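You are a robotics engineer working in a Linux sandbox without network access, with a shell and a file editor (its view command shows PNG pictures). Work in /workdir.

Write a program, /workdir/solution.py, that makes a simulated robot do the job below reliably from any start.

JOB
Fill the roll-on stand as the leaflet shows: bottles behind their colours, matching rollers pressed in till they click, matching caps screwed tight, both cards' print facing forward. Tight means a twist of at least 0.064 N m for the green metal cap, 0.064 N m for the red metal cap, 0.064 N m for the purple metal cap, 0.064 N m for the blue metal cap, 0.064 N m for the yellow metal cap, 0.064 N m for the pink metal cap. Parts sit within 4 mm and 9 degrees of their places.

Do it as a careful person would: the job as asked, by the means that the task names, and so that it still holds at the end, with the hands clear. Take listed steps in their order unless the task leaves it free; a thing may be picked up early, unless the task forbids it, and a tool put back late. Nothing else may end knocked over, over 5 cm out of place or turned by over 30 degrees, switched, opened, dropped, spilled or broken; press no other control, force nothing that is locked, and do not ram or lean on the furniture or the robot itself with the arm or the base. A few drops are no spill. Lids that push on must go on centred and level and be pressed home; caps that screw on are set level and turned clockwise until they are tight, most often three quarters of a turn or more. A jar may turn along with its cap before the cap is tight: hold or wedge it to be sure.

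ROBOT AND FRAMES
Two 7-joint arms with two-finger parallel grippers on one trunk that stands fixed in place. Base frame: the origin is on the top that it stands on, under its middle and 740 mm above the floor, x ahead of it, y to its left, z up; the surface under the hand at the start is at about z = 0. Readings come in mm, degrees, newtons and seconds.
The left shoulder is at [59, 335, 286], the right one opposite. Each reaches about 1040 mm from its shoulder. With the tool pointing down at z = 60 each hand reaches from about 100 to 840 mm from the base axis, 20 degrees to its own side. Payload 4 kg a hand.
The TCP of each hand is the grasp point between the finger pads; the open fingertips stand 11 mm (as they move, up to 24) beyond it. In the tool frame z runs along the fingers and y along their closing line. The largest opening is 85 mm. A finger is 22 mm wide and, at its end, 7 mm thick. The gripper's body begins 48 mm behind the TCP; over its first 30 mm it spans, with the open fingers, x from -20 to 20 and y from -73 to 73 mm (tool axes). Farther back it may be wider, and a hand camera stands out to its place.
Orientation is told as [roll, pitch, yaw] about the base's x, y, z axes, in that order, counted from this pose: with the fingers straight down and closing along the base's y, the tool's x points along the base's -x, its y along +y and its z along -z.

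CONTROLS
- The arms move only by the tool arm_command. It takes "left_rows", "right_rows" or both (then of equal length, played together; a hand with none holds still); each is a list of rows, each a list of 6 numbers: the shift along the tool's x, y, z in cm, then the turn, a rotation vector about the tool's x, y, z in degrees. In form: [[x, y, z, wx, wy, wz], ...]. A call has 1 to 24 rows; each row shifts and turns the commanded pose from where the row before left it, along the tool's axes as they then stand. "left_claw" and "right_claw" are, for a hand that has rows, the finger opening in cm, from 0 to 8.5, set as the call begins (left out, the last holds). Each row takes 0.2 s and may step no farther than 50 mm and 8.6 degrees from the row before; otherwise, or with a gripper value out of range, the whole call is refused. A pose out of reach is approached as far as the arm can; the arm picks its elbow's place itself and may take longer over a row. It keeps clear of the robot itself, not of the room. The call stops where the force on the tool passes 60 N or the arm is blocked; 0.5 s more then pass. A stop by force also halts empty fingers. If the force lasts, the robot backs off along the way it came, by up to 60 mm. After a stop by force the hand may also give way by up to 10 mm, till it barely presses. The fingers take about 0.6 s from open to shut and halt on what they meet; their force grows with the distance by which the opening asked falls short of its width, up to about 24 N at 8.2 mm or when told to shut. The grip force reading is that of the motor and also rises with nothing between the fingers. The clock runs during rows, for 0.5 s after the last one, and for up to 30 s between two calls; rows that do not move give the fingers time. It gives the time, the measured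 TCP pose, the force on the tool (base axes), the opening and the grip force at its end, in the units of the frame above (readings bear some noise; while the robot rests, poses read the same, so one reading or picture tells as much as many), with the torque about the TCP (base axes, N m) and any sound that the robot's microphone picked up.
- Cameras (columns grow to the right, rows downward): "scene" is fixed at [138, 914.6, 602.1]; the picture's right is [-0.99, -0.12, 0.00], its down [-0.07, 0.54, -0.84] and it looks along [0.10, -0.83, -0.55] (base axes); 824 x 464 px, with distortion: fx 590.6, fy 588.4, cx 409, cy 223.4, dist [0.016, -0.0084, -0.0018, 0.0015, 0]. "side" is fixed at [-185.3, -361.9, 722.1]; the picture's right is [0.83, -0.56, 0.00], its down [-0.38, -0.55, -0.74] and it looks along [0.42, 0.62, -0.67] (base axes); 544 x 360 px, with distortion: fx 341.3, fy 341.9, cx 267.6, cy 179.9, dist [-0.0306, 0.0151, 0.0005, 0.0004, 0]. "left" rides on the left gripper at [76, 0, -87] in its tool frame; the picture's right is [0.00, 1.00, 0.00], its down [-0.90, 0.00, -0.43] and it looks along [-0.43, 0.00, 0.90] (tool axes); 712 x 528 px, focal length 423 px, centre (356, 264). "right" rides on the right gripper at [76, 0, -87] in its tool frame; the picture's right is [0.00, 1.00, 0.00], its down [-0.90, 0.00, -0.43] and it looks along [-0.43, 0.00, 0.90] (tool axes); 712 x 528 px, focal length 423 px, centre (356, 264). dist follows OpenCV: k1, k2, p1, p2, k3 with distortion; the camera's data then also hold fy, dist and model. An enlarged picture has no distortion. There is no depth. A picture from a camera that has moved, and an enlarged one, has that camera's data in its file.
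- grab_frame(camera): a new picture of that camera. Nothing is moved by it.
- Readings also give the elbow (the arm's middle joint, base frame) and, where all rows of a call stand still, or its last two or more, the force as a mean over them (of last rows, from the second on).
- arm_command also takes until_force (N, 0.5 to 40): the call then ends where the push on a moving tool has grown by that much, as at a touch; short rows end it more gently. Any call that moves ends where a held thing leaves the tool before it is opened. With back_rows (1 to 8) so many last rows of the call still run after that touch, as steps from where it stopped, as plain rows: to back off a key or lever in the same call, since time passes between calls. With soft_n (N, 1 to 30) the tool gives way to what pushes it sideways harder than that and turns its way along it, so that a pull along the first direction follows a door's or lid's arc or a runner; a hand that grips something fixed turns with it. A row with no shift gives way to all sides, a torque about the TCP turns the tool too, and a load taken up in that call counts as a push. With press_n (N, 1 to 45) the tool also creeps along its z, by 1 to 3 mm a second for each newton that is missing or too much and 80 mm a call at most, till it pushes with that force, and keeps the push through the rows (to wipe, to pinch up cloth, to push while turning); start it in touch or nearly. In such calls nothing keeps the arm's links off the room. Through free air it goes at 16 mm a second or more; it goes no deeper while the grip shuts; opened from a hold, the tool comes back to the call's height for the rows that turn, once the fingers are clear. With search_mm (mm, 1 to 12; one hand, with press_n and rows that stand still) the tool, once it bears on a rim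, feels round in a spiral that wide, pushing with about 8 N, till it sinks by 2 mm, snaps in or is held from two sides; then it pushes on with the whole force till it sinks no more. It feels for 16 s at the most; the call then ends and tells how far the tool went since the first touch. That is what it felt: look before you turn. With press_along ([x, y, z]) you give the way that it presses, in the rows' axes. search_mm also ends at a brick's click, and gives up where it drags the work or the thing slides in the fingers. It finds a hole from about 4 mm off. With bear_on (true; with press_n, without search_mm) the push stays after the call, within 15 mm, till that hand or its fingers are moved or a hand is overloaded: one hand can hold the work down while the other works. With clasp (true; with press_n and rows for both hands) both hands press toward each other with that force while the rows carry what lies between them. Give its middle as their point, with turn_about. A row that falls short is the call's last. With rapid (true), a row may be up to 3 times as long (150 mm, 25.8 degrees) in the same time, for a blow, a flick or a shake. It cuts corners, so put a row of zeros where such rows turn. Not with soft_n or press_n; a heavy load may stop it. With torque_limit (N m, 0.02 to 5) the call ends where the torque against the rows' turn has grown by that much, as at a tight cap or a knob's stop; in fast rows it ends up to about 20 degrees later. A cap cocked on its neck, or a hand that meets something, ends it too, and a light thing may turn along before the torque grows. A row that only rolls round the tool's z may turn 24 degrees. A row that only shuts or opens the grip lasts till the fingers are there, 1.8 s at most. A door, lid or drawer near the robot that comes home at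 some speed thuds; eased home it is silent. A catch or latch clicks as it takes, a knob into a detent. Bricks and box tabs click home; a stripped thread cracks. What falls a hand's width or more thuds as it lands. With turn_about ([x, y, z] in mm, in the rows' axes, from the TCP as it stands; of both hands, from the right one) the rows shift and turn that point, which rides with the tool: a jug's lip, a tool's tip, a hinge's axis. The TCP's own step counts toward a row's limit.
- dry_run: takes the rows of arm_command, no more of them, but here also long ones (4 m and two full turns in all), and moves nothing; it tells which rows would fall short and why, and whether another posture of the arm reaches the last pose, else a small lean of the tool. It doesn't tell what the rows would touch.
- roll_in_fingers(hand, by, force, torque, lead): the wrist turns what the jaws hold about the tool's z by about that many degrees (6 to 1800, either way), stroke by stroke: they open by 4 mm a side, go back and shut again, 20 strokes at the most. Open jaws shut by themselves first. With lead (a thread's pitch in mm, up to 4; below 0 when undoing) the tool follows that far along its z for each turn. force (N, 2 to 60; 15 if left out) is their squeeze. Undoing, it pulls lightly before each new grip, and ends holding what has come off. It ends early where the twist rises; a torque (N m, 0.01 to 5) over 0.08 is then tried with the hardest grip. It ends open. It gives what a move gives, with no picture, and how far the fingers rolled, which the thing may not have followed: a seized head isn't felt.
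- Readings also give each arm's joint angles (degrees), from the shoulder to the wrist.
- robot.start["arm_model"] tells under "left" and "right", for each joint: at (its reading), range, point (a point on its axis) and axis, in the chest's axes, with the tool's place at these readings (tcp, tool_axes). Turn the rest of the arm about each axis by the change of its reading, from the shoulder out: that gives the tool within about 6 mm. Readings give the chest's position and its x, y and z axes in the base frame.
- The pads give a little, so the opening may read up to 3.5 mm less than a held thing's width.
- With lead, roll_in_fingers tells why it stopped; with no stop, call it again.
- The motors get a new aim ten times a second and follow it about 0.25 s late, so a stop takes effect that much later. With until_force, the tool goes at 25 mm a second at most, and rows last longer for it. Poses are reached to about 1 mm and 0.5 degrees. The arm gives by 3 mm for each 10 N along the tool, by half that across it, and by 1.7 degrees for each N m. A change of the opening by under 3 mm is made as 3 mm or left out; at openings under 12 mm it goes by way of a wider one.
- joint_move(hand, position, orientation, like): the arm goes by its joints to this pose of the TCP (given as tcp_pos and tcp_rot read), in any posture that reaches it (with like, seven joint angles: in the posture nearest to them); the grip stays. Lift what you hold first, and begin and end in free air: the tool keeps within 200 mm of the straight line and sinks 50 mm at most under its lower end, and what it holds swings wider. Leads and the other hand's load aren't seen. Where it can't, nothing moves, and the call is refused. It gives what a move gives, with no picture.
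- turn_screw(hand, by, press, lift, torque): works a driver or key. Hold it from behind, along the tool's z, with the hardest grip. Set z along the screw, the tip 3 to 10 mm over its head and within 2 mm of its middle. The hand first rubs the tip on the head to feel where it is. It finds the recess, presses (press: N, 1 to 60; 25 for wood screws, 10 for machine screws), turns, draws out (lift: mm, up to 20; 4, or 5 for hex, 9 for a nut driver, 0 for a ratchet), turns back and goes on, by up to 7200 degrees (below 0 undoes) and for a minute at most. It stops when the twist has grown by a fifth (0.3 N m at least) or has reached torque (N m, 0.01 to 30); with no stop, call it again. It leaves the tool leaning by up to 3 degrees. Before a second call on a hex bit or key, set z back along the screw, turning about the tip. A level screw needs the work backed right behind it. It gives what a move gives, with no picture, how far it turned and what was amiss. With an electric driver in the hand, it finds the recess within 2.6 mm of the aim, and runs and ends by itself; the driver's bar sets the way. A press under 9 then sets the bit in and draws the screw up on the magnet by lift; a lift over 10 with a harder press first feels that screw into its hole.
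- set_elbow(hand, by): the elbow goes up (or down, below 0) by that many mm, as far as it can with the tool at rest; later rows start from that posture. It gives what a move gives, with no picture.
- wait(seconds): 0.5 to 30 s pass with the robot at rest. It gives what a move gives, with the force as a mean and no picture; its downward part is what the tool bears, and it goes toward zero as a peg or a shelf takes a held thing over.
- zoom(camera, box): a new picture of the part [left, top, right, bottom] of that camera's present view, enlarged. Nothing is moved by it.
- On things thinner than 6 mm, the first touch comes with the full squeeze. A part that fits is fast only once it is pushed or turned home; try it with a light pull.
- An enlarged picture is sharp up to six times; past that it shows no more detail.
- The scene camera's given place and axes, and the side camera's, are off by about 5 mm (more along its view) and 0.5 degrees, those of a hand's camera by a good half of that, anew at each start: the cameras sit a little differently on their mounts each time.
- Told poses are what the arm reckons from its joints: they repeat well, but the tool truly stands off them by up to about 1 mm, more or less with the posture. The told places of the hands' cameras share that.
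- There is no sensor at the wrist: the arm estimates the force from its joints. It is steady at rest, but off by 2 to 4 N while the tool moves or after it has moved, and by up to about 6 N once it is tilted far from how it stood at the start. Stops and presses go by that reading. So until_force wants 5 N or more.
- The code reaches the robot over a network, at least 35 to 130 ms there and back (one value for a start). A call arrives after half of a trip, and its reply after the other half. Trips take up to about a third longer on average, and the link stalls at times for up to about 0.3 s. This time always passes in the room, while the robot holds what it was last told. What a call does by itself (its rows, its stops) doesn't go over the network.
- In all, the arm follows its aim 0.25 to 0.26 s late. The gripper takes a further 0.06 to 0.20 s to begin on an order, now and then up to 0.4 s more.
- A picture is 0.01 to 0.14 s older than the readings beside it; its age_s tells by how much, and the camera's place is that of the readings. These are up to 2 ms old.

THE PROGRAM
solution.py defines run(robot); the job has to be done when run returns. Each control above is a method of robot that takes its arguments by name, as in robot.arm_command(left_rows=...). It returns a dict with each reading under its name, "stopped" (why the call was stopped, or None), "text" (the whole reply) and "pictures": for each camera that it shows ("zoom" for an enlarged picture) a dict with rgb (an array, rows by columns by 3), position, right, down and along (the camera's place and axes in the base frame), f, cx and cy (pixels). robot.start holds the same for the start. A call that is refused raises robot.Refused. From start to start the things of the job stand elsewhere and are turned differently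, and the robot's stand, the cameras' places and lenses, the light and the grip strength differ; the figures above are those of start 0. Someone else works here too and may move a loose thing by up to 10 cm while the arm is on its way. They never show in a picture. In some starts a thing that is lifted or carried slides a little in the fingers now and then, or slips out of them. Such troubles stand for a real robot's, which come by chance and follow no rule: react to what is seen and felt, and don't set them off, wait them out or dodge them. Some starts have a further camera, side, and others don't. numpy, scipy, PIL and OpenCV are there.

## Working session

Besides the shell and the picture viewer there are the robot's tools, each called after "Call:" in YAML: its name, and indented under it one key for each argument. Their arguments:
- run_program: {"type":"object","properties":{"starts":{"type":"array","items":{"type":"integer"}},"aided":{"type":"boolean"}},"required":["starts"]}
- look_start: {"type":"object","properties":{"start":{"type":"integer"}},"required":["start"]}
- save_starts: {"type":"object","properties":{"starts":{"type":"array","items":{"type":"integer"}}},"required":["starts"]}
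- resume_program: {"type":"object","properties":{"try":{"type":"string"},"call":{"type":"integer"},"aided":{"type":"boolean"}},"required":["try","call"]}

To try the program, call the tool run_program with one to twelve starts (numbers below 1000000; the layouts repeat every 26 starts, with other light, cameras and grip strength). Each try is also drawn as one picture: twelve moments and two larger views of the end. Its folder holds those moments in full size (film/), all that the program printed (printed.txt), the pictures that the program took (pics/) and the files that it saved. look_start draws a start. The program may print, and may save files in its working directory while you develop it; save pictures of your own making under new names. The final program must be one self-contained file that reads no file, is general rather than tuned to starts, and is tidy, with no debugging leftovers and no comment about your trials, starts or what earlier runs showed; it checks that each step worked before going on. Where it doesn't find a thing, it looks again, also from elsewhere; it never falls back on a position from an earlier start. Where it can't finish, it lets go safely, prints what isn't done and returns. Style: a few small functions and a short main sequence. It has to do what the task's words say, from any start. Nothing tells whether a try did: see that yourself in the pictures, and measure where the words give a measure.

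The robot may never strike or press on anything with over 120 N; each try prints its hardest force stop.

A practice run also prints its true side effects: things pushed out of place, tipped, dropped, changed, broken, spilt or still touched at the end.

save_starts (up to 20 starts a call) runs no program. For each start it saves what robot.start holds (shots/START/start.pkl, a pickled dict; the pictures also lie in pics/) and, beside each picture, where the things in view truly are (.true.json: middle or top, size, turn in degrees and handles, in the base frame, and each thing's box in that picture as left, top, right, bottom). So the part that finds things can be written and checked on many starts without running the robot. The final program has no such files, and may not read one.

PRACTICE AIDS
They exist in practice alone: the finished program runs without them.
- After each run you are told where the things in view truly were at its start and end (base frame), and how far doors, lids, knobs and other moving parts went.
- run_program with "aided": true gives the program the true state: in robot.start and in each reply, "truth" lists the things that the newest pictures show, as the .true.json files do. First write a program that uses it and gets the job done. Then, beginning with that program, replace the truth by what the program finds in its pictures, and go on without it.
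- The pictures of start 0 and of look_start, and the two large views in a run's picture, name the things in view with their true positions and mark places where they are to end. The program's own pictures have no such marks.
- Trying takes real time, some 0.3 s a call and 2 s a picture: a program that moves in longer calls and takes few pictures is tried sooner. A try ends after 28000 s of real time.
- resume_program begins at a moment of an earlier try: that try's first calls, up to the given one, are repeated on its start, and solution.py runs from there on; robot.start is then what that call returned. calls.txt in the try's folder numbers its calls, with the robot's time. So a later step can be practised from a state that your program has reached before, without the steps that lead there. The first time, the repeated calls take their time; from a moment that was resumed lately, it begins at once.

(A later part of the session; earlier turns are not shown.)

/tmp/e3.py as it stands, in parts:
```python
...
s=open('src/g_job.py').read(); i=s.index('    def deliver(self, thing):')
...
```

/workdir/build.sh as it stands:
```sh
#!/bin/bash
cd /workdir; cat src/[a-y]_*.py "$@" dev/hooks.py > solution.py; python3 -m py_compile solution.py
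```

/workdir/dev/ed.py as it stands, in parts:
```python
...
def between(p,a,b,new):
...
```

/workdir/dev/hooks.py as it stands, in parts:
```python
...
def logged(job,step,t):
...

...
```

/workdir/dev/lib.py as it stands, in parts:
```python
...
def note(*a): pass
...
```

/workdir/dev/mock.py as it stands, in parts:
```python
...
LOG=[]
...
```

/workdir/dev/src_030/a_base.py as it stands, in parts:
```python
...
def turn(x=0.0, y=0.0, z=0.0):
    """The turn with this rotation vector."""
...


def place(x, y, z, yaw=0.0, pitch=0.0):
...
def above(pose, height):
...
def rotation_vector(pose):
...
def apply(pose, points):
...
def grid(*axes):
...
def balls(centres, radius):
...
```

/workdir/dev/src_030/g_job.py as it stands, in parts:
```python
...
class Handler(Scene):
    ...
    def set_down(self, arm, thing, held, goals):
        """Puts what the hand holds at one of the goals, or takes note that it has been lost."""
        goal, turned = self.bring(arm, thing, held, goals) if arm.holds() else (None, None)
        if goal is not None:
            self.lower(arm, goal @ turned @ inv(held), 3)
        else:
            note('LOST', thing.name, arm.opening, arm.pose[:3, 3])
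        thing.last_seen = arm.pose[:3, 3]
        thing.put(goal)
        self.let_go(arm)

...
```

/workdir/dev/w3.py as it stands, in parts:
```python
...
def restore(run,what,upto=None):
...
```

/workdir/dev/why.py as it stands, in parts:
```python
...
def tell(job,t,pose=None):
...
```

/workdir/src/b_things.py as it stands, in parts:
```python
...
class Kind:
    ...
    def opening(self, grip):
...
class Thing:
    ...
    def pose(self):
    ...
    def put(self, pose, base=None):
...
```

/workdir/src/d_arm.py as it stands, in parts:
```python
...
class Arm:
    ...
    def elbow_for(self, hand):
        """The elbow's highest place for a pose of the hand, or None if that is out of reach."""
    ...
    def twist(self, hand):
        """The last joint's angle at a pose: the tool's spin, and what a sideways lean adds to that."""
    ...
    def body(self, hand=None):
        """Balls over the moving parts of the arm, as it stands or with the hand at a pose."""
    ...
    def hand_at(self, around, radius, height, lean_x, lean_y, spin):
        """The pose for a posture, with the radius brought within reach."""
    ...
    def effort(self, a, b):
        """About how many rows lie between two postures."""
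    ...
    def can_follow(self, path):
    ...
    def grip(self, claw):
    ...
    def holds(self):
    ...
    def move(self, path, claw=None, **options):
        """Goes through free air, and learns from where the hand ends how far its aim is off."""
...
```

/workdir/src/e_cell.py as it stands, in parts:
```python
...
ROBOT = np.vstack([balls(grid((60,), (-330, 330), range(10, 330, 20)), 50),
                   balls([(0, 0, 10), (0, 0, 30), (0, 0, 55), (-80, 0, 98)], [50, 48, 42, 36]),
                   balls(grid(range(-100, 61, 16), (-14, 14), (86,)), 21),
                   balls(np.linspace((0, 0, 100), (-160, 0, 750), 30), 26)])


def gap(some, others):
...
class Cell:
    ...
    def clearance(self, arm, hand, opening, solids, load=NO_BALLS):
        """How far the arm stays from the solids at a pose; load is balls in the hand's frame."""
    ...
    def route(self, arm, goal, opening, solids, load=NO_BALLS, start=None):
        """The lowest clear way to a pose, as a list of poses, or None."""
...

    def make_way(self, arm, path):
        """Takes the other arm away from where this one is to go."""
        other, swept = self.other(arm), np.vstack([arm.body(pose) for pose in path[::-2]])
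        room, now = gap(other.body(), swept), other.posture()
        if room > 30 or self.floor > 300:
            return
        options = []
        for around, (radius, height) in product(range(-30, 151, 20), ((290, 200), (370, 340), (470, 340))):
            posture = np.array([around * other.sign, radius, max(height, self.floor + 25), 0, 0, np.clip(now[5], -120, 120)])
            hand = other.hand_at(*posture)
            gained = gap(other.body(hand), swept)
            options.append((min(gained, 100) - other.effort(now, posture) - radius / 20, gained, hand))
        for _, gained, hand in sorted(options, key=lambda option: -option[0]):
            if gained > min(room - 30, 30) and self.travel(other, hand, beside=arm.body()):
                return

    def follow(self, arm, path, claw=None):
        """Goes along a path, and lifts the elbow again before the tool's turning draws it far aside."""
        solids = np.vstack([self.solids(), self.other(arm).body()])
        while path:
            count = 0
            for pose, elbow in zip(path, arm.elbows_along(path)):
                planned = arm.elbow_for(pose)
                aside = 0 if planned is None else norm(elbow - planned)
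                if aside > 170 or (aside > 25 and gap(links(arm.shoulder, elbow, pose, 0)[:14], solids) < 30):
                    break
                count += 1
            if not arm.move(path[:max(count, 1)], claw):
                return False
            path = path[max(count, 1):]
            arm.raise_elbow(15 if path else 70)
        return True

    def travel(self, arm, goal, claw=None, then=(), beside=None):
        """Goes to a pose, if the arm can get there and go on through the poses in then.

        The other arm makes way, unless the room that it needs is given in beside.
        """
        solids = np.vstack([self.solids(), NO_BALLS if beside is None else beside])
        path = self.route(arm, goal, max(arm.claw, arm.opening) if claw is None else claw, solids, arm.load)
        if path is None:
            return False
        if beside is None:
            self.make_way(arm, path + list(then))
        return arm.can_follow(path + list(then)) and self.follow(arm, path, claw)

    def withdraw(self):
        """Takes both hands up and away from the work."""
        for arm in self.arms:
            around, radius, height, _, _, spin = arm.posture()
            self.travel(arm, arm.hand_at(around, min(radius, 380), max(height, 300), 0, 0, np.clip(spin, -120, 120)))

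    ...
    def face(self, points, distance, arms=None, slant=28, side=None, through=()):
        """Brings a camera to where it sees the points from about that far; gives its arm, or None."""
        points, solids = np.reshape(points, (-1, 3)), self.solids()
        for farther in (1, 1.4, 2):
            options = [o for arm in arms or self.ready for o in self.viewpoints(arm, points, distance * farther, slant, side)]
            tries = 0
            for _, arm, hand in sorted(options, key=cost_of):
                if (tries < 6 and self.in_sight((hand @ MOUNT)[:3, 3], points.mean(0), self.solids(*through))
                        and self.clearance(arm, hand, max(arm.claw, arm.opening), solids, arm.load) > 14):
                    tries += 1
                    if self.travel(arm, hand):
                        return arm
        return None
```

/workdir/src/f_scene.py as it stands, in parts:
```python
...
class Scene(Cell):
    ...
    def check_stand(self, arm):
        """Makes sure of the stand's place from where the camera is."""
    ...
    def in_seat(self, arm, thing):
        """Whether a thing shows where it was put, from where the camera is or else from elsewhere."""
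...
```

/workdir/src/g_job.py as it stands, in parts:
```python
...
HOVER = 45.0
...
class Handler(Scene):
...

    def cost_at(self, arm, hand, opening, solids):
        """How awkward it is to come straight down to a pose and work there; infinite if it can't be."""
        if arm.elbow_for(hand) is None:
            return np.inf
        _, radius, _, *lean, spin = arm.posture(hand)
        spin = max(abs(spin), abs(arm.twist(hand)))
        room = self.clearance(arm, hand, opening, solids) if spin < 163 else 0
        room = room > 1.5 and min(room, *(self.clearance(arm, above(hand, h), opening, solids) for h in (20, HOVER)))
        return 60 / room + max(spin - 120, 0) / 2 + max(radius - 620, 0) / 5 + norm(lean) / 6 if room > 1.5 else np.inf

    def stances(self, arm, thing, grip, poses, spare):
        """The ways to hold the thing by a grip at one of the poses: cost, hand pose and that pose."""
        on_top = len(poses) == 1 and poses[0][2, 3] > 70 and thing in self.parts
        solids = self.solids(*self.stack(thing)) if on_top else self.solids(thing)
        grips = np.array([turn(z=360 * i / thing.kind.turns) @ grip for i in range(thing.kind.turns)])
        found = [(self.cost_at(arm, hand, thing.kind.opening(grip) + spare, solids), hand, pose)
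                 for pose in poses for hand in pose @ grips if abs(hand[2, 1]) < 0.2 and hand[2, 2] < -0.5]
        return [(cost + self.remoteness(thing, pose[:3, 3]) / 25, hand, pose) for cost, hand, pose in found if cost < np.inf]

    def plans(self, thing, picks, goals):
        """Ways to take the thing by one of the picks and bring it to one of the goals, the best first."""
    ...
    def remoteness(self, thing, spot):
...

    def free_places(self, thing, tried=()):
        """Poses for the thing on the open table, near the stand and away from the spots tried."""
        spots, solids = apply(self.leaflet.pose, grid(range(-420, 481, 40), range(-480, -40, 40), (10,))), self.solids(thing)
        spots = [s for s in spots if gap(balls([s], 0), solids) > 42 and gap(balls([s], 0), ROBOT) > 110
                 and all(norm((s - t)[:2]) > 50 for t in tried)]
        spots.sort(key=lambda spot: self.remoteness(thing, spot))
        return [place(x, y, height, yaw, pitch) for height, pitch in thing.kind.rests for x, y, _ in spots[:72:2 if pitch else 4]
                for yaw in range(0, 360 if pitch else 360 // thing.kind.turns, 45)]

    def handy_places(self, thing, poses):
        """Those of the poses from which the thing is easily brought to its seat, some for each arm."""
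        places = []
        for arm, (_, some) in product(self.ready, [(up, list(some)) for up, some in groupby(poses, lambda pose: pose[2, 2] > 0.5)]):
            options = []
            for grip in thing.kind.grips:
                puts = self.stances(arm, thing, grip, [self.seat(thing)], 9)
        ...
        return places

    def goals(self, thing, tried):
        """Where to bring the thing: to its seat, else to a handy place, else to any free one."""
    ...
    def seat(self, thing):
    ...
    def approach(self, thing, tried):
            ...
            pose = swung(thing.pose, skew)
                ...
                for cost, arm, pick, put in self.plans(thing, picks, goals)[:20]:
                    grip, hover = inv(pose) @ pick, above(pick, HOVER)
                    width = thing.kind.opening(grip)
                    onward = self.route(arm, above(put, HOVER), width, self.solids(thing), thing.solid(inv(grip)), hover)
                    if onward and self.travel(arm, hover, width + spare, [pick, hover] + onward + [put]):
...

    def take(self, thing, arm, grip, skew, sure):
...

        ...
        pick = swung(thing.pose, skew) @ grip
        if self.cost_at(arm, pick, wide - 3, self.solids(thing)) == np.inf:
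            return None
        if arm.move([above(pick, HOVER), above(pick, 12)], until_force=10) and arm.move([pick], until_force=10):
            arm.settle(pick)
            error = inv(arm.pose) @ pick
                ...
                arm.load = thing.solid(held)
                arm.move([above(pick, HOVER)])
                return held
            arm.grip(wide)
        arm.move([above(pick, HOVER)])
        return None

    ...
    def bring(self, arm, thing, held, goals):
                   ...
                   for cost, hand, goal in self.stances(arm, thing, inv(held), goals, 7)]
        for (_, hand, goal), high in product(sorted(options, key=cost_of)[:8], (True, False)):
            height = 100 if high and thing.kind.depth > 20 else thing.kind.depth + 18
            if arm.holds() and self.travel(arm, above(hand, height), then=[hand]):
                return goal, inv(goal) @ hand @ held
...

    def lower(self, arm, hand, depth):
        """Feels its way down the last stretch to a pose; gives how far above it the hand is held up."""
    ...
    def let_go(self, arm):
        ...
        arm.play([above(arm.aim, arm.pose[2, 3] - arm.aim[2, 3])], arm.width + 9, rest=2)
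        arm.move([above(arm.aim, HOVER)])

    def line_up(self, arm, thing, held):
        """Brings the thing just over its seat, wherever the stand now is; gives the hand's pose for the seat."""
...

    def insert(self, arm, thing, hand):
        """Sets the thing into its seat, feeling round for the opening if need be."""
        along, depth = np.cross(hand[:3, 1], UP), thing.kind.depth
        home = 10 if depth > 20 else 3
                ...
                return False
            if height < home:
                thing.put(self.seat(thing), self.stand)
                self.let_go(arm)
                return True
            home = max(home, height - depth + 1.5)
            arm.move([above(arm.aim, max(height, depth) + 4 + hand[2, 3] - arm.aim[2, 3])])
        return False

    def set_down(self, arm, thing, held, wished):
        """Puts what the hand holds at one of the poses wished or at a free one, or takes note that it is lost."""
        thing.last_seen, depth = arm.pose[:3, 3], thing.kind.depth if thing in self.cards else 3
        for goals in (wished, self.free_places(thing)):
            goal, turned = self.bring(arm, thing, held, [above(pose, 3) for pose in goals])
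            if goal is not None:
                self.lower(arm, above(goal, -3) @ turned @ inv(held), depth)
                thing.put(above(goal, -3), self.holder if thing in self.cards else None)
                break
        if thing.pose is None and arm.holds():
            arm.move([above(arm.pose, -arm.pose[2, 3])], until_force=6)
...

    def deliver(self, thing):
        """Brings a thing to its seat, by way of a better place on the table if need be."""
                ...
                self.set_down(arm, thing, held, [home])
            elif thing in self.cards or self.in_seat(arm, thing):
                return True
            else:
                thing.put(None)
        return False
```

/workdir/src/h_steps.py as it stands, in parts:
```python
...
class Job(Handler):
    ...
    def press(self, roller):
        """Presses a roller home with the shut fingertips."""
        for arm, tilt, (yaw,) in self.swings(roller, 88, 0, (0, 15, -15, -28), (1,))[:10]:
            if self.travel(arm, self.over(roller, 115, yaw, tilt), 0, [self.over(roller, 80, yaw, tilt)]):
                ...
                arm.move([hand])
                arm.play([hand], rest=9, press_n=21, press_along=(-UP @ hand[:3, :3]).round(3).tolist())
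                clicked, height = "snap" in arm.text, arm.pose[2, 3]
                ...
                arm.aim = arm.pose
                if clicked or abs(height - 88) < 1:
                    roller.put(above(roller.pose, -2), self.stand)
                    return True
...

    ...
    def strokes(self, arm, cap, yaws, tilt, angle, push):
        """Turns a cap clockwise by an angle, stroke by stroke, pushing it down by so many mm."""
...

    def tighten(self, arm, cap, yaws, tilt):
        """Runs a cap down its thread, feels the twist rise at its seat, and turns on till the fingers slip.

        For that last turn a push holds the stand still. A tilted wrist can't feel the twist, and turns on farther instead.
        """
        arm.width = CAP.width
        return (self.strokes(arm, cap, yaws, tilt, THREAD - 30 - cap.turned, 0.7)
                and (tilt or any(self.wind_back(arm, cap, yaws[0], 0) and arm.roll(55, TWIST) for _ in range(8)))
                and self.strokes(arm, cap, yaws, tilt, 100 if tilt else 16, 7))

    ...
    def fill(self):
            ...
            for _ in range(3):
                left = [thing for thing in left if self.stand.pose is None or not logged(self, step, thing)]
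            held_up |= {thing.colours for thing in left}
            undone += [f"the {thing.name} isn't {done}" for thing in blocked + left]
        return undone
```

```bash
cd /workdir; cp -r src dev/src_032; cat > /tmp/e1.py <<'EOF'
import sys; sys.path.insert(0,'dev'); from ed import *
between('src/e_cell.py','    def make_way(self','    def follow(self','''    def make_way(self, arm, busy, wanted=30):
        """Takes the arm away from the balls in busy, if it is nearer than wanted; False if it stays among them."""
        room, now = gap(arm.body(), busy), arm.posture()
        if room > wanted or self.floor > 300:
            return True
        solids, options = np.vstack([self.solids(), self.other(arm).body()]), []
        for around, (radius, height), spin in product(range(-30, 151, 20), PARKED, (np.clip(now[5], -120, 120), 0)):
            posture = np.array([around * arm.sign, radius, max(height, self.floor + 25), 0, 0, spin])
            hand = arm.hand_at(*posture)
            gained = gap(arm.body(hand), busy)
            options.append((arm.effort(now, posture) + radius / 20 - min(gained, wanted + 70), gained, hand))
        for _, gained, hand in sorted(options, key=cost_of)[:30]:
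            path = gained > min(room - 30, wanted) and self.route(arm, hand, max(arm.claw, arm.opening), solids, arm.load)
            if path and arm.can_follow(path) and self.follow(arm, path):
                break
        note('make way', arm.side, wanted, round(room), round(gap(arm.body(), busy)))
        return gap(arm.body(), busy) > -10

''')
between('src/e_cell.py','    def travel(self','    def withdraw(self','''    def travel(self, arm, goal, claw=None, then=()):
        """Goes to a pose, if the arm can get there and go on through the poses in then. The other arm makes way."""
        other = self.other(arm)
        for _ in range(2):
            path = self.route(arm, goal, max(arm.claw, arm.opening) if claw is None else claw, self.solids(), arm.load)
            if path is None or not arm.can_follow([*path, *then]):
                break
            if self.make_way(other, np.vstack([arm.body(pose) for pose in [*path, *then][::-2]])):
                return self.follow(arm, path, claw)
            self.make_way(arm, other.body(), 200)
        return False

''')
sub('src/e_cell.py',('''                   balls(np.linspace((0, 0, 100), (-160, 0, 750), 30), 26)])
''','''                   balls(np.linspace((0, 0, 100), (-160, 0, 750), 30), 26)])
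PARKED = [(290, 200), (370, 340), (470, 340)]  # the wrist's radius and the tips' height of an arm that waits
'''))
between('src/g_job.py','    def cost_at(self','    def stances(self','''    def hover(self, arm, hand, opening):
        """The pose from which the hand comes straight down to a pose: a lower one under a part of the robot."""
        return above(hand, HOVER if self.clearance(arm, above(hand, HOVER), opening, self.fixed) > 5 else 20)

    def room_at(self, arm, hand, opening, solids):
        """The least clearance while the hand comes straight down to a pose."""
        room = self.clearance(arm, hand, opening, solids)
        higher = (above(hand, 20), self.hover(arm, hand, opening)) if room > -2 else ()
        return min([room] + [self.clearance(arm, pose, opening, solids) for pose in higher])

    def cost_at(self, arm, hand, opening, solids):
        """How awkward it is to work at a pose; infinite if it can't be."""
        if arm.elbow_for(hand) is None:
            return np.inf
        _, radius, _, *lean, spin = arm.posture(hand)
        spin = max(abs(spin), abs(arm.twist(hand)))
        room = self.room_at(arm, hand, opening, solids) if spin < 163 else 0
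        return 60 / room + max(spin - 120, 0) / 2 + max(radius - 620, 0) / 5 + norm(lean) / 6 if room > 1.5 else np.inf

''')
sub('src/g_job.py',
('''                    grip, hover = inv(pose) @ pick, above(pick, HOVER)
                    width = thing.kind.opening(grip)
''','''                    grip = inv(pose) @ pick
                    width = thing.kind.opening(grip)
                    hover = self.hover(arm, pick, width + spare)
'''),
('''        if self.cost_at(arm, pick, wide - 3, self.solids(thing)) == np.inf:
            return None
        if arm.move([above(pick, HOVER), above(pick, 12)], until_force=10) and arm.move([pick], until_force=10):
''','''        hover = self.hover(arm, pick, wide)
        if self.room_at(arm, pick, wide, self.solids(thing)) < -1.5:
            return None
        if arm.move([hover, above(pick, 12)], until_force=10) and arm.move([pick], until_force=10):
'''),
('''                arm.move([above(pick, HOVER)])
                return held
            arm.grip(wide)
        arm.move([above(pick, HOVER)])
''','''                arm.move([hover])
                return held
            arm.grip(wide)
        arm.move([hover])
'''),
('''        for (_, hand, goal), high in product(sorted(options, key=cost_of)[:8], (True, False)):
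            height = 100 if high and thing.kind.depth > 20 else thing.kind.depth + 18
            if arm.holds()''','''        heights = (100, 70, HOVER, 34) if thing.kind.depth > 20 else (thing.kind.depth + 18, HOVER, thing.kind.depth + 10)
        for (_, hand, goal), height in product(sorted(options, key=cost_of)[:8], heights):
            if arm.holds()'''),
('''        arm.move([above(arm.aim, HOVER)])

    def line_up''','''        arm.move([self.hover(arm, arm.aim, arm.claw)])

    def line_up'''),
('''    def insert(self, arm, thing, hand):
        """Sets the thing into its seat, feeling round for the opening if need be."""
''','''    def insert(self, arm, thing, hand):
        """Lowers the thing into its seat, feeling round for the opening if need be; False if it doesn't go in."""
'''),
('''            if height < home:
                thing.put(self.seat(thing), self.stand)
                self.let_go(arm)
                return True
''','''            if height < home:
                return True
'''),
('''        thing.last_seen, depth = arm.pose[:3, 3], thing.kind.depth if thing in self.cards else 3
''','''        thing.last_seen = arm.pose[:3, 3]
'''),
('''                self.lower(arm, above(goal, -3) @ turned @ inv(held), depth)
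                thing.put(above(goal, -3), self.holder if thing in self.cards else None)
                break
''','''                hand = above(goal, -3) @ turned @ inv(held)
                if thing not in self.cards:
                    self.lower(arm, hand, 3)
                    thing.put(above(goal, -3))
                elif self.insert(arm, thing, hand):
                    thing.put(above(goal, -3), self.holder)
                break
'''),
('''            elif thing in self.cards or self.in_seat(arm, thing):
                return True
            else:
                thing.put(None)
''','''            else:
                thing.put(self.seat(thing), self.stand)
                self.let_go(arm)
                if thing in self.cards or self.in_seat(arm, thing):
                    return True
                thing.put(None)
'''))
sub('src/h_steps.py',
('''        """Presses a roller home with the shut fingertips."""
''','''        """Presses a roller with the shut fingertips till it clicks, or is felt to be home under ever more force."""
        forces = [21, 26, 31]
'''),
('press_n=21,','press_n=forces[0],'),
('''                if clicked or abs(height - 88) < 1:
''','''                forces = forces[abs(height - 87.6) < 1.2:]
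                if clicked or not forces:
'''),
('''    def tighten(self''','''    def snug(self, arm, cap, yaws, tilt, count):
        """Turns a cap on in short strokes, under a push that holds the stand, till the fingers slip or the stand turns along."""
        before = self.stand.pose
        for _ in range(count):
            if not self.strokes(arm, cap, yaws, tilt, 17, 7):
                return False
            if self.check_stand(arm) and norm(rotation_vector(inv(before) @ self.stand.pose)) > 4:
                break
        return True

    def tighten(self'''),
('''        """Runs a cap down its thread, feels the twist rise at its seat, and turns on till the fingers slip.

        For that last turn a push holds the stand still. A tilted wrist can't feel the twist, and turns on farther instead.
        """
''','''        """Runs a cap down its thread and feels the twist rise at its seat. A tilted wrist can't, and turns on farther."""
'''),
('self.strokes(arm, cap, yaws, tilt, 100 if tilt else 16, 7))','self.snug(arm, cap, yaws, tilt, 4 if tilt else 1))'),
('''                left = [thing for thing in left if self.stand.pose is None or not logged(self, step, thing)]
''','''                left = [thing for thing in left if self.stand.pose is None or not logged(self, step, thing)]
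                if left:
                    self.withdraw()
'''))
EOF
python3 /tmp/e1.py && ./build.sh && cat dev/lib.py | head -20
cat > dev/w4.py <<'EOF'
from w3 import *
def show(tag):
    print(tag); print('\n'.join('   '+l[:170] for l in LOG if not l.startswith(('dry','stroke')))); LOG.clear()
R,job,N=restore('032_start27','press green roller'); print(job.press(N['green roller']),R.worst); show(27)
R,job,N=restore('032_start30','deliver header card'); print(job.deliver(N['header card']),R.worst); show(30)
R,job,N=restore('032_start42','deliver pink roller'); print(job.deliver(N['pink roller']),R.worst); show(42)
R,job,N=restore('032_start47','deliver yellow bottle'); print(job.deliver(N['yellow bottle']),R.worst); show(47)
EOF
cd dev; export OMP_NUM_THREADS=1; time timeout 500 python3 w4.py
```

```text
import json,glob,sys,os
def note(*a): pass
sys.path.insert(0,'/workdir/dev')
for _f in sorted(glob.glob('/workdir/src/[a-y]_*.py')): exec(compile(open(_f).read(),_f,'exec'))
from truth import truth
np.set_printoptions(precision=1, suppress=True, linewidth=200)
def pic(f):
    j=json.load(open(f[:-4]+'.json')); p=dict(j)
    for k in('position','right','down','along'): p[k]=np.array(j[k],float)
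    p['rgb']=cv2.imread(f)[:,:,::-1].copy(); return p
def view(f,cam=None):
    p=pic(f); v=View(cam or Camera('x',p),p); v.rgb=p['rgb']; v.name=f; return v
def tri(obs):
    A=np.zeros((3,3));b=np.zeros(3)
    for v,px in obs:
        d=v.pose[:3,:3]@np.r_[(np.array(px)-v.centre)/v.f,1]; d/=norm(d); M=np.eye(3)-np.outer(d,d); A+=M;b+=M@v.pose[:3,3]
    X=np.linalg.solve(A,b); return X,[norm(v.project(X)-px).round(1) for v,px in obs]Traceback (most recent call last):
  File "/workdir/dev/w4.py", line 4, in <module>
    R,job,N=restore('032_start27','press green roller'); print(job.press(N['green roller']),R.worst); show(27)
                                                               ~~~~~~~~~^^^^^^^^^^^^^^^^^^^
  File "/workdir/src/h_steps.py", line 48, in press
    forces = forces[abs(height - 87.6) < 1.2:]
             ~~~~~~^^^^^^^^^^^^^^^^^^^^^^^^^^^
TypeError: slice indices must be integers or None or have an __index__ method

real	0m2.480s
user	0m2.038s
sys	0m0.226s
```

```bash
cd /workdir; cat > /tmp/e2.py <<'EOF'
import sys; sys.path.insert(0,'dev'); from ed import *
sub('src/h_steps.py',("forces = [21, 26, 31]","force = 21"),("press_n=forces[0]","press_n=force"),
('''                forces = forces[abs(height - 87.6) < 1.2:]
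                if clicked or not forces:
''','''                force += 5 if abs(height - 87.6) < 1.2 else 0
                if clicked or force > 31:
'''))
EOF
python3 /tmp/e2.py; ./build.sh; cd dev; export OMP_NUM_THREADS=1; time timeout 500 python3 w4.py
```

```text
True 56.588263482641196
27
   make way right 30 -93 282
   pressed green roller True 96.0 0
True 110.13275249542494
30
   plan header card left 46 2 14 0 1 [ -8.  326.3 138.9   0.   -0.  -95.4] [-54.7 268.1 141.4   0.   -0.   74.8]
   took header card [ 0.  0. -0.] [0. 0. 0.] 2
False 57.15202573256947
42
   make way left 30 -7 119
   make way right 30 -71 -71
   make way left 200 138 269
   make way right 30 -71 -71
   no way pink roller left 55 True [-62.8 497.9   8.4  19.7  40.5  36.9] [-48.1 376.6   2.7  -0.    0.    3.1]
   plan pink roller right 56 20 14 -12 32 [ 43.7 314.3   8.4  19.7  40.5 -69.7] [  56.5  455.6    2.7   -0.     0.  -101.5]
   took pink roller [-0.  0. -0.] [0. 0. 0.] 20
   set down pink roller True 20 [309.5  44.6   2.7]
   make way right 30 -122 -122
   make way right 30 -122 -122
   no way pink roller left 81 True [-61.6 539.6   6.9  35.   -0.  151.6] [-83.7 413.8  77.2  50.9 -20.7 -28.4]
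   plan pink roller right 18 20 14 0 32 [ 54.8 458.4   2.7  -0.    0.  -54.8] [ 54.8 458.4   2.7  -0.    0.  -54.8]
   took pink roller [-0. -0. -0.] [0. 0. 0.] 20
   set down pink roller True 20 [324.2  44.6   2.7]
   make way right 30 -122 -122
   make way right 30 -122 -122
   no way pink roller left 81 True [-61.6 539.6   6.9  35.   -0.  151.6] [-83.7 413.8  77.2  50.9 -20.7 -28.4]
   plan pink roller right 21 20 14 0 32 [ 54.8 458.4   2.7  -0.    0.  -54.8] [ 57.4 544.9   2.7  -0.    0.  -57.4]
   took pink roller [-0. -0. -0.] [0. 0. 0.] 20
   set down pink roller True 20 [353.3 129.2   2.7]
   make way right 30 -106 -106
   make way right 30 -106 -106
   no way pink roller left 74 True [-53.7 483.5   6.9  35.   -0.  143.7] [-83.7 413.8  77.2  50.9 -20.7 -28.4]
   make way right 30 -101 -101
   make way right 30 -101 -101
   no way pink roller left 76 True [-56.6 519.2   8.4  45.   -0.  146.6] [-81.1 382.6  76.1  41.7 -17.  -31. ]
   make way right 30 -125 -125
   make way right 30 -125 -125
   no way pink roller left 93 True [-56.6 519.2   8.4  45.   -0.  146.6] [  6.3 294.2  76.1 -35.9  27.2  46.5]
   plan pink roller right 16 20 14 0 32 [ 57.4 544.9   2.7  -0.    0.  -57.4] [ 57.4 544.9   2.7  -0.    0.  -57.4]
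   took pink roller [ 0. -0. -0.] [0. 0. 0.] 20
   set down pink roller True 20 [353.3 129.2   2.7]
   make way right 30 -106 -106
   make way right 30 -106 -106
   no way pink roller left 74 True [-53.7 483.5   6.9  35.   -0.  143.7] [-83.7 413.8  77.2  50.9 -20.7 -28.4]
   make way right 30 -101 -101
   make way right 30 -101 -101
   no way pink roller left 76 True [-56.6 519.2   8.4  45.   -0.  146.6] [-81.1 382.6  76.1  41.7 -17.  -31. ]
   make way right 30 -125 -125
   make way right 30 -125 -125
   no way pink roller left 93 True [-56.6 519.2   8.4  45.   -0.  146.6] [  6.3 294.2  76.1 -35.9  27.2  46.5]
   plan pink roller right 20 20 14 0 32 [ 57.4 544.9   2.7  -0.    0.  -57.4] [ 52.7 576.9   2.7  -0.    0.  -52.7]
   took pink roller [ 0. -0. -0.] [0. 0. 0.] 20
   set down pink roller True 20 [409.8 128.7   2.7]
   make way right 30 -105 -105
   make way right 30 -105 -105
   no way pink roller left 78 True [-48.7 519.4   6.9  35.   -0.  138.7] [-83.7 413.8  77.2  50.9 -20.7 -28.4]
   plan pink roller right 17 20 14 0 32 [ 53.8 568.1   2.7  -0.    0.  -53.8] [ 53.8 568.1   2.7  -0.    0.  -53.8]
   took pink roller [ 0. -0. -0.] [0. 0. 0.] 20
   set down pink roller True 20 [395.1 128.7   2.7]
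   make way right 30 -105 -105
   make way right 30 -105 -105
   no way pink roller left 78 True [-48.7 519.4   6.9  35.   -0.  138.7] [-83.7 413.8  77.2  50.9 -20.7 -28.4]
   plan pink roller right 24 12.4 14 0 32 [ 53.1 570.9   0.6   0.    0.   36.9] [ 56.2 617.3   0.6   0.    0.   33.8]
   took pink roller [-0. -0.  0.] [0. 0. 0.] 12.4
   set down pink roller True 12.4 [403.  183.3   0.6]
   make way right 30 -125 -125
   make way right 30 -125 -125
   no way pink roller left 73 True [-44.2 478.6   6.9  35.   -0.  134.2] [-83.7 413.8  77.2  50.9 -20.7 -28.4]
   make way right 30 -110 -110
   make way right 30 -110 -110
   no way pink roller left 76 True [-47.7 509.9   8.4  45.   -0.  137.7] [-81.1 382.6  76.1  41.7 -17.  -31. ]
   make way right 30 -124 -124
   make way right 30 -124 -124
   no way pink roller left 93 True [-47.7 509.9   8.4  45.   -0.  137.7] [  6.3 294.2  76.1 -35.9  27.2  46.5]
   plan pink roller right 20 12.4 14 0 32 [ 56.2 617.3   0.6   0.    0.   33.8] [ 56.2 617.3   0.6   0.    0.   33.8]
   took pink roller [-0.  0.  0.] [0. 0. 0.] 12.4
   set down pink roller True 12.4 [403.  183.3   0.6]
False 49.84271334951336
47

real	1m8.043s
user	1m7.862s
sys	0m0.216s
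```

```bash
cd /workdir/dev; export OMP_NUM_THREADS=1; cat > w5.py <<'EOF'
from w3 import *
R,job,N=restore('032_start47','deliver yellow bottle'); t=N['yellow bottle']; tell(job,t)
for x in job.things: 
    if x.pose is not None and norm((x.pose-t.pose)[:2,3])<200: print('  near',x.name,x.pose[:3,3],x.pose[:3,2],x.pose[:3,0])
R,job,N=restore('032_start42','deliver pink roller'); t=N['pink roller']; print(job.stand.pose[:3,3])
old=job.make_way
def mw(arm,busy,wanted=30):
    r=old(arm,busy,wanted)
    if not r:
        print('fail',arm.side,arm.posture(),job.other(arm).posture(),gap(arm.body(),job.other(arm).body()))
        S=np.vstack([job.solids(),job.other(arm).body()]); now=arm.posture()
        for around,(radius,height) in product(range(-30,151,40),PARKED):
            h=arm.hand_at(around*arm.sign,radius,height,0,0,0); p=job.route(arm,h,30,S)
            print(around,radius,round(gap(arm.body(h),busy)),round(job.clearance(arm,h,30,S)),p and len(p),p and arm.can_follow(p))
        print(LOG[-5:]); raise SystemExit
    return r
job.make_way=mw
job.deliver(t)
EOF
timeout 300 python3 w5.py; grep -n -A40 '===== deliver yellow bottle' ../runs/032_start47/log.txt | grep '#' | cut -c1-200 | head
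```

```text
yellow bottle [ 172. -369.   34.] bench [-232. -247.   34.] axis [0. 0. 1.]
   right [(1, 'header card', 5), (1, 'header card', 4), (1, 'blue bottle', 5), (-2, 'green bottle', 6)] {'reach': 21, 'spin': 1}
   left [(12, 'stand', 0), (-9, 'robot', 0), (-10, 'robot', 1), (-31, 'robot', 0)] {'spin': 2, 'reach': 16}
  near stand [ 211.9 -486.3   -0.7] [0. 0. 1.] [-0.1 -1.   0. ]
  near card holder [ 310.8 -261.9   -0.4] [0. 0. 1.] [-0.2 -1.   0. ]
  near green bottle [ 243.6 -441.9   40.8] [0. 0. 1.] [-0.1 -1.   0. ]
  near red bottle [ 237.7 -489.5   40.8] [0. 0. 1.] [-0.1 -1.   0. ]
  near purple bottle [ 231.8 -537.2   40.8] [0. 0. 1.] [-0.1 -1.   0. ]
  near blue bottle [ 195.9 -436.    40.8] [0. 0. 1.] [-0.1 -1.   0. ]
  near yellow bottle [ 172.4 -368.6   33.9] [0. 0. 1.] [ 1.  -0.1  0. ]
  near pink bottle [ 193.7 -286.    33.8] [0. 0. 1.] [0.8 0.6 0. ]
  near red roller [ 108.1 -522.7    6.2] [-0.4  0.9  0. ] [-0.  0. -1.]
  near header card [ 327.6 -264.7   79.6] [0. 0. 1.] [-0.2 -1.   0. ]
  near price card [ 294.1 -259.2   31.6] [0. 0. 1.] [-0.2 -1.   0. ]
[255.2 197.5  -0.6]
fail right [ 75.8 299.5 129.8   0.   -0.   34.2] [-30.  309.3 200.    0.   -0.  -49.3] 138.14583784595135
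-30 290 -85 -1 None None
-30 370 -29 48 10 True
-30 470 42 23 10 True
10 290 125 -126 None None
10 370 185 -176 None None
10 470 170 -257 None None
50 290 211 -191 None None
50 370 212 -252 None None
50 470 220 -351 None None
90 290 223 -87 None None
90 370 227 -130 None None
90 470 259 -201 None None
130 290 229 10 None None
130 370 234 98 None None
130 470 277 101 None None
['make way left 30 -7 119', 'make way right 30 -71 -71']
591:   # ===== deliver yellow bottle
592-   # call 474
596-   # check yellow bottle [ 171.1 -368.5   34. ] [-1.3  0.1  0. ] [ 0.   0.  -2.3] 1.0
599-   # plan yellow bottle right 50 20 14 0 5 [-11.1 306.6  38.7   3.8  34.8   4.9] [-68.4 373.2  38.3  24.7  24.7  23.4]
601-   # check yellow bottle [ 170.  -369.3   34. ] [-1.  -0.8  0.1] [0.  0.  3.2] 0.83
605-   # check yellow bottle [ 170.3 -369.3   34. ] [0.3 0.  0. ] [ 0.   0.  -3.4] 1.0
608-   # plan yellow bottle right 47 20 14 0 5 [-11.4 306.   38.7   3.9  34.8   5. ] [-68.4 373.2  38.3  24.7  24.7  23.4]
610-   # check yellow bottle [ 169.9 -369.4   34. ] [-0.4 -0.1  0.1] [0. 0. 3.] 0.83
614-   # check yellow bottle [ 170.4 -369.    34. ] [0.5 0.4 0. ] [ 0.   0.  -2.8] 1.0
617-   # plan yellow bottle right 48 20 14 0 5 [-11.2 306.   38.7   3.8  34.8   5. ] [-68.4 373.2  38.3  24.7  24.7  23.4]
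```

View /workdir/runs/032_start47/film.png

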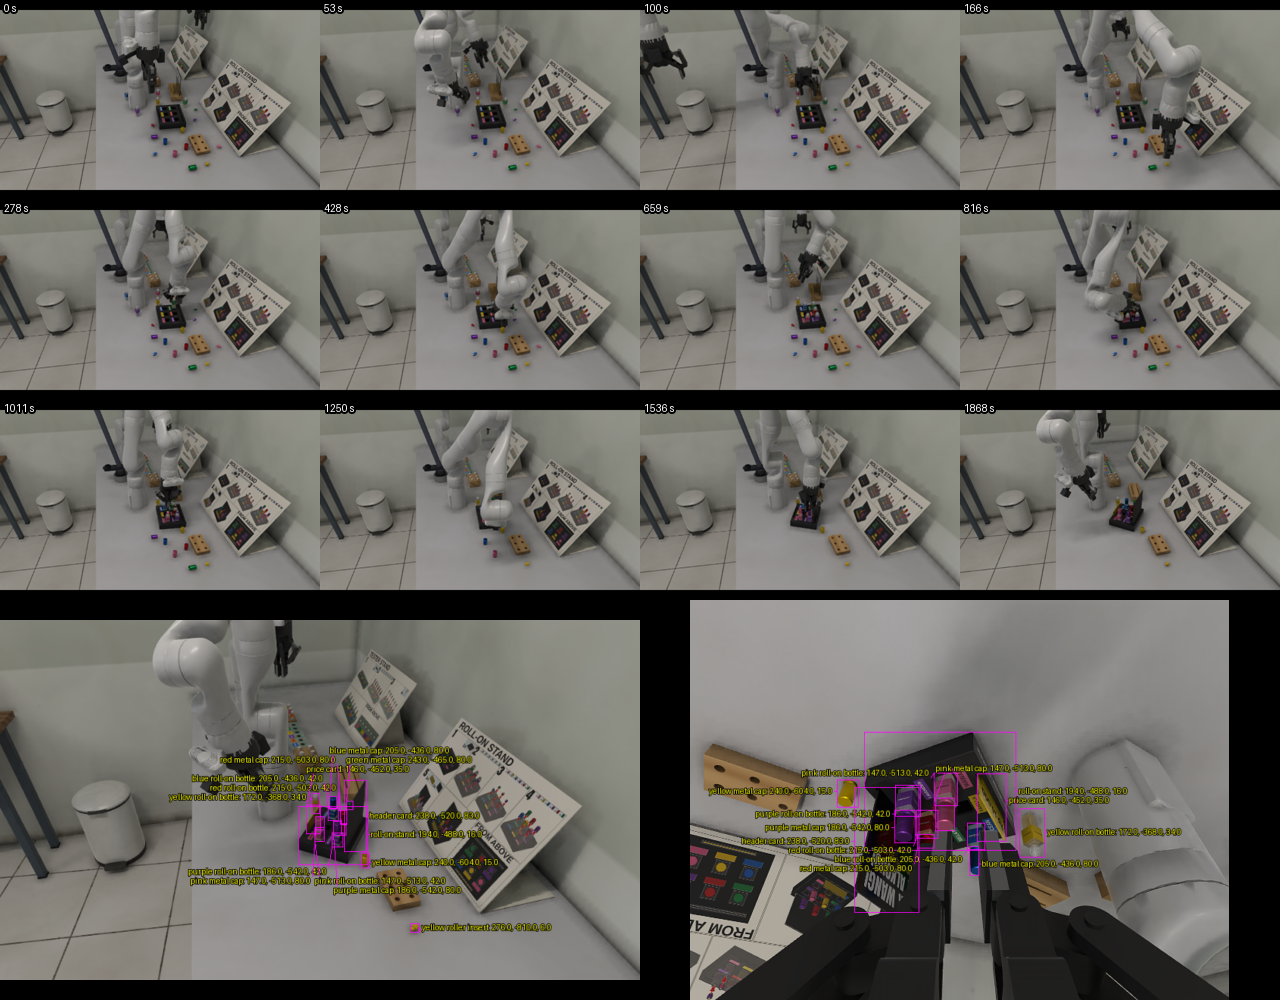

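```bash
cd /workdir; cat > /tmp/e2.py <<'EOF'
import sys; sys.path.insert(0,'dev'); from ed import *
sub('src/e_cell.py',("range(-30, 151, 20), PARKED","range(-50, 151, 20), PARKED"),("sorted(options, key=cost_of)[:30]:\n            path","sorted(options, key=cost_of):\n            path"))
EOF
python3 /tmp/e2.py; cd dev; export OMP_NUM_THREADS=1; cat > w5.py <<'EOF'
from w3 import *
def show(tag):
    print(tag); print('\n'.join('   '+l[:170] for l in LOG if not l.startswith(('stroke')))); LOG.clear()
R,job,N=restore('032_start47','deliver yellow bottle'); t=N['yellow bottle']; r,l=job.arms
picks=[(arm,grip,st) for arm,grip in product(job.ready,t.kind.grips) if (st:=job.stances(arm,t,grip,[t.pose],14))]
print([(a.side,len(s),round(s[0][0])) for a,g,s in picks])
free=job.free_places(t); print(len(free), sorted({tuple(p[:2,3].round()) for p in free if p[2,2]>.5}))
print([ (len(g),len(job.plans(t,picks,g))) for g in job.goals(t,[])])
for i in range(4):
    h=t.pose@turn(z=90*i)@t.kind.grips[0]; print(l.elbow_for(h) is not None and (l.posture(h),l.twist(h),[job.clearance(l,above(h,z),34,job.solids(t)) for z in (0,20,45)]))
R,job,N=restore('032_start42','deliver pink roller'); t=time.time(); print(job.deliver(N['pink roller']),R.worst,time.time()-t); show(42)
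EOF
timeout 300 python3 w5.py
```

```text
[('left', 1, 28)]
324 [(np.float64(-63.0), np.float64(-224.0)), (np.float64(-59.0), np.float64(-464.0)), (np.float64(-58.0), np.float64(-544.0)), (np.float64(-55.0), np.float64(-744.0)), (np.float64(-18.0), np.float64(-503.0)), (np.float64(-16.0), np.float64(-663.0)), (np.float64(-15.0), np.float64(-743.0)), (np.float64(25.0), np.float64(-743.0)), (np.float64(27.0), np.float64(-863.0)), (np.float64(27.0), np.float64(-823.0)), (np.float64(28.0), np.float64(-903.0)), (np.float64(62.0), np.float64(-542.0)), (np.float64(69.0), np.float64(-942.0)), (np.float64(148.0), np.float64(-901.0)), (np.float64(189.0), np.float64(-980.0)), (np.float64(269.0), np.float64(-939.0)), (np.float64(307.0), np.float64(-858.0)), (np.float64(308.0), np.float64(-898.0))]
[(1, 0), (5, 0), (108, 0)]
(array([ -80.9,  707.6,   38.4,    0. ,   -0. , -103.1]), np.float64(-103.12120969365589), [np.float64(-31.270099333285632), np.float64(-31.270099333285632), np.float64(-31.270099333285632)])
(array([-80.9, 707.6,  38.4,   0. ,  -0. , -13.1]), np.float64(-13.121209693655885), [np.float64(-8.814434190655739), np.float64(-8.814434190655739), np.float64(-8.814434190655739)])
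(array([-80.9, 707.6,  38.4,   0. ,  -0. ,  76.9]), np.float64(76.87879030634411), [np.float64(12.25984871182834), np.float64(13.063837759324748), np.float64(13.063837759324748)])
(array([-80.9, 707.6,  38.4,   0. ,  -0. , 166.9]), np.float64(166.87879030634411), [np.float64(-8.814434190655724), np.float64(-8.814434190655724), np.float64(-8.814434190655724)])
True 37.427457491126034 11.388259887695312
42
   make way left 30 -7 119
   make way right 30 -71 42
   plan pink roller left 55 20 14 -12 32 [-62.8 497.9   8.4  19.7  40.5  36.9] [-48.1 376.6   2.7  -0.    0.    3.1]
   took pink roller [ 0. -0. -0.] [0. 0. 0.] 20
   set down pink roller True 20 [309.5  44.6   2.7]
   plan pink roller left 76 12.4 14 0 1 [-61.6 539.6   6.9  35.   -0.  151.6] [-83.7 413.8  77.2  50.9 -20.7 -28.4]
   took pink roller [ 0. -0.  0.] [0. 0. 0.] 12.4
```

```bash
cd /workdir; cat > /tmp/e2.py <<'EOF'
import sys; sys.path.insert(0,'dev'); from ed import *
between('src/g_job.py','    def free_places(self','    def handy_places(self','''    def free_places(self, thing, tried=()):
        """Poses for the thing on the open table, most of them near the stand, away from the spots tried."""
        spots, solids = apply(self.leaflet.pose, grid(range(-420, 481, 40), range(-480, -40, 40), (10,))), self.solids(thing)
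        spots = [s for s in spots if gap(balls([s], 0), solids) > 42 and gap(balls([s], 0), ROBOT) > 110
                 and all(norm((s - t)[:2]) > 50 for t in tried)]
        spots.sort(key=lambda spot: self.remoteness(thing, spot))
        spots = [spots[i] for i in range(60) for i in [int(1.6 * i + (i / 12.5) ** 4)] if i < len(spots)]
        return [place(x, y, height, yaw, pitch) for height, pitch in thing.kind.rests for x, y, _ in spots[::1 if pitch else 2]
                for yaw in range(0, 360 if pitch else 360 // thing.kind.turns, 45)]

''')
sub('src/g_job.py',("        spots = [spots[i] for i in range(60) for i in [int(1.6 * i + (i / 12.5) ** 4)] if i < len(spots)]\n","        spots = spots[:54:2] + spots[54::10]\n"))
EOF
python3 /tmp/e2.py; ./build.sh; cd dev; export OMP_NUM_THREADS=1; cat > w5.py <<'EOF'
from w3 import *
def show(tag):
    print(tag); print('\n'.join('   '+l[:170] for l in LOG if not l.startswith(('stroke')))); LOG.clear()
R,job,N=restore('032_start47','deliver yellow bottle'); t=time.time(); print(len(job.free_places(N['yellow bottle'])),job.deliver(N['yellow bottle']),R.worst,time.time()-t); show(47)
EOF
(timeout 400 python3 mock.py 9 17 > /tmp/m1.txt 2>&1 &) ; timeout 100 python3 w5.py; timeout 300 python3 mock.py 21; sleep 20; cat /tmp/m1.txt; grep -h 'make way' /tmp/mock9.log /tmp/mock21.log | awk '$NF<30' | head -20
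```

```text
288 False 49.84271334951336 1.4128293991088867
47

21 bad ["the yellow bottle isn't set in", "the yellow roller isn't set on", "the yellow roller isn't pressed in", "the yellow cap isn't set on", "the yellow cap isn't screwed tight"] t 910 worst 20 plans 23 noway 10 dry 0 limit 0 raises 21 cpu 73
9 bad ["the header card isn't set in", "the price card isn't set in"] t 844 worst 30 plans 23 noway 0 dry 0 limit 0 raises 18 cpu 60
```

```bash
cd /workdir/dev; export OMP_NUM_THREADS=1; cat /tmp/m1.txt; grep -A12 '===== deliver header' /tmp/mock9.log | head -30; grep -A6 '===== deliver yellow bottle' /tmp/mock21.log | head -20;  cat > w5.py <<'EOF'
from w3 import *
R,job,N=restore('032_start47','deliver yellow bottle'); t=N['yellow bottle']; r,l=job.arms
free=job.free_places(t); print(len(free), sorted({tuple(map(int,p[:2,3].round())) for p in free if p[2,2]>.5}))
spots=apply(job.leaflet.pose, grid(range(-420, 481, 40), range(-480, -40, 40), (10,))); S=job.solids(t)
print([tuple(map(int,s[:2])) for s in spots if gap(balls([s], 0), S) > 42 and gap(balls([s], 0), ROBOT) > 110 and s[1]>-400])
print(job.leaflet.pose)
R,job,N=restore('032_start35','deliver header card'); tell(job,N['header card']); tell(job,N['header card'],job.seat(N['header card']))
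EOF
python3 w5.py;  grep -A22 '===== deliver header' ../runs/032_start35/log.txt | grep '#' | cut -c1-200
```

```text
9 bad ["the header card isn't set in", "the price card isn't set in"] t 844 worst 30 plans 23 noway 0 dry 0 limit 0 raises 18 cpu 60
===== deliver header card
===== deliver price card
===== deliver header card
===== deliver price card
===== deliver header card
===== deliver price card
===== deliver yellow bottle
===== deliver pink bottle
plan pink bottle right 52 20 14 0 1 [-25.7 265.4  38.6  29.2  19.4 -30.7] [-75.3 405.4  45.6  34.8  -4.  -21.2]
took pink bottle [-0. -0.  0.] [0. 0. 0.] 20
===== deliver yellow bottle
no way yellow bottle left 54 False [-80.9 707.6  38.4   0.   -0.   76.9] [-75.9 649.1  38.    0.   -0.   30.9]
no way yellow bottle left 57 False [-80.9 707.6  38.4   0.   -0.   76.9] [-75.9 649.1  38.    0.   -0.  -14.1]
no way yellow bottle left 54 False [-80.9 707.6  38.4   0.   -0.   76.9] [-75.9 649.1  38.    0.   -0.   30.9]
no way yellow bottle left 57 False [-80.9 707.6  38.4   0.   -0.   76.9] [-75.9 649.1  38.    0.   -0.  -14.1]
===== deliver yellow bottle
no way yellow bottle left 54 False [-80.9 707.6  38.4   0.   -0.   76.9] [-75.9 649.1  38.    0.   -0.   30.9]
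no way yellow bottle left 57 False [-80.9 707.6  38.4   0.   -0.   76.9] [-75.9 649.1  38.    0.   -0.  -14.1]
no way yellow bottle left 54 False [-80.9 707.6  38.4   0.   -0.   76.9] [-75.9 649.1  38.    0.   -0.   30.9]
no way yellow bottle left 57 False [-80.9 707.6  38.4   0.   -0.   76.9] [-75.9 649.1  38.    0.   -0.  -14.1]
===== deliver green roller
plan green roller right 30 20 14 0 18 [-22.8 336.9   2.8   0.    0.  -77. ] [-23.9 315.2   2.7  -0.    0.   23.9]
288 [(-63, -224), (-59, -464), (-58, -544), (-55, -744), (-18, -503), (-16, -663), (-15, -743), (25, -743), (27, -863), (27, -823), (62, -542), (69, -942), (110, -1021), (148, -901), (307, -858), (308, -898)]
[(-63, -184), (-23, -183), (-62, -224)]
[[   0.     1.     0.   423.1]
 [  -1.     0.     0.  -596.2]
 [   0.     0.     1.     0. ]
 [   0.     0.     0.     1. ]]
   # ===== deliver header card
   # call 1283
   # locate card holder []
   # locate card holder []Traceback (most recent call last):
  File "/workdir/dev/w5.py", line 7, in <module>
    R,job,N=restore('032_start35','deliver header card'); tell(job,N['header card']); tell(job,N['header card'],job.seat(N['header card']))
                                                          ~~~~^^^^^^^^^^^^^^^^^^^^^^
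  File "/workdir/dev/why.py", line 12, in tell
    print(t.name,t.pose[:3,3].round(),'bench',apply(inv(job.leaflet.pose),t.pose[:3,3]).round(),'axis',t.pose[:3,2])
                 ~~~~~~^^^^^^
TypeError: 'NoneType' object is not subscriptable
```

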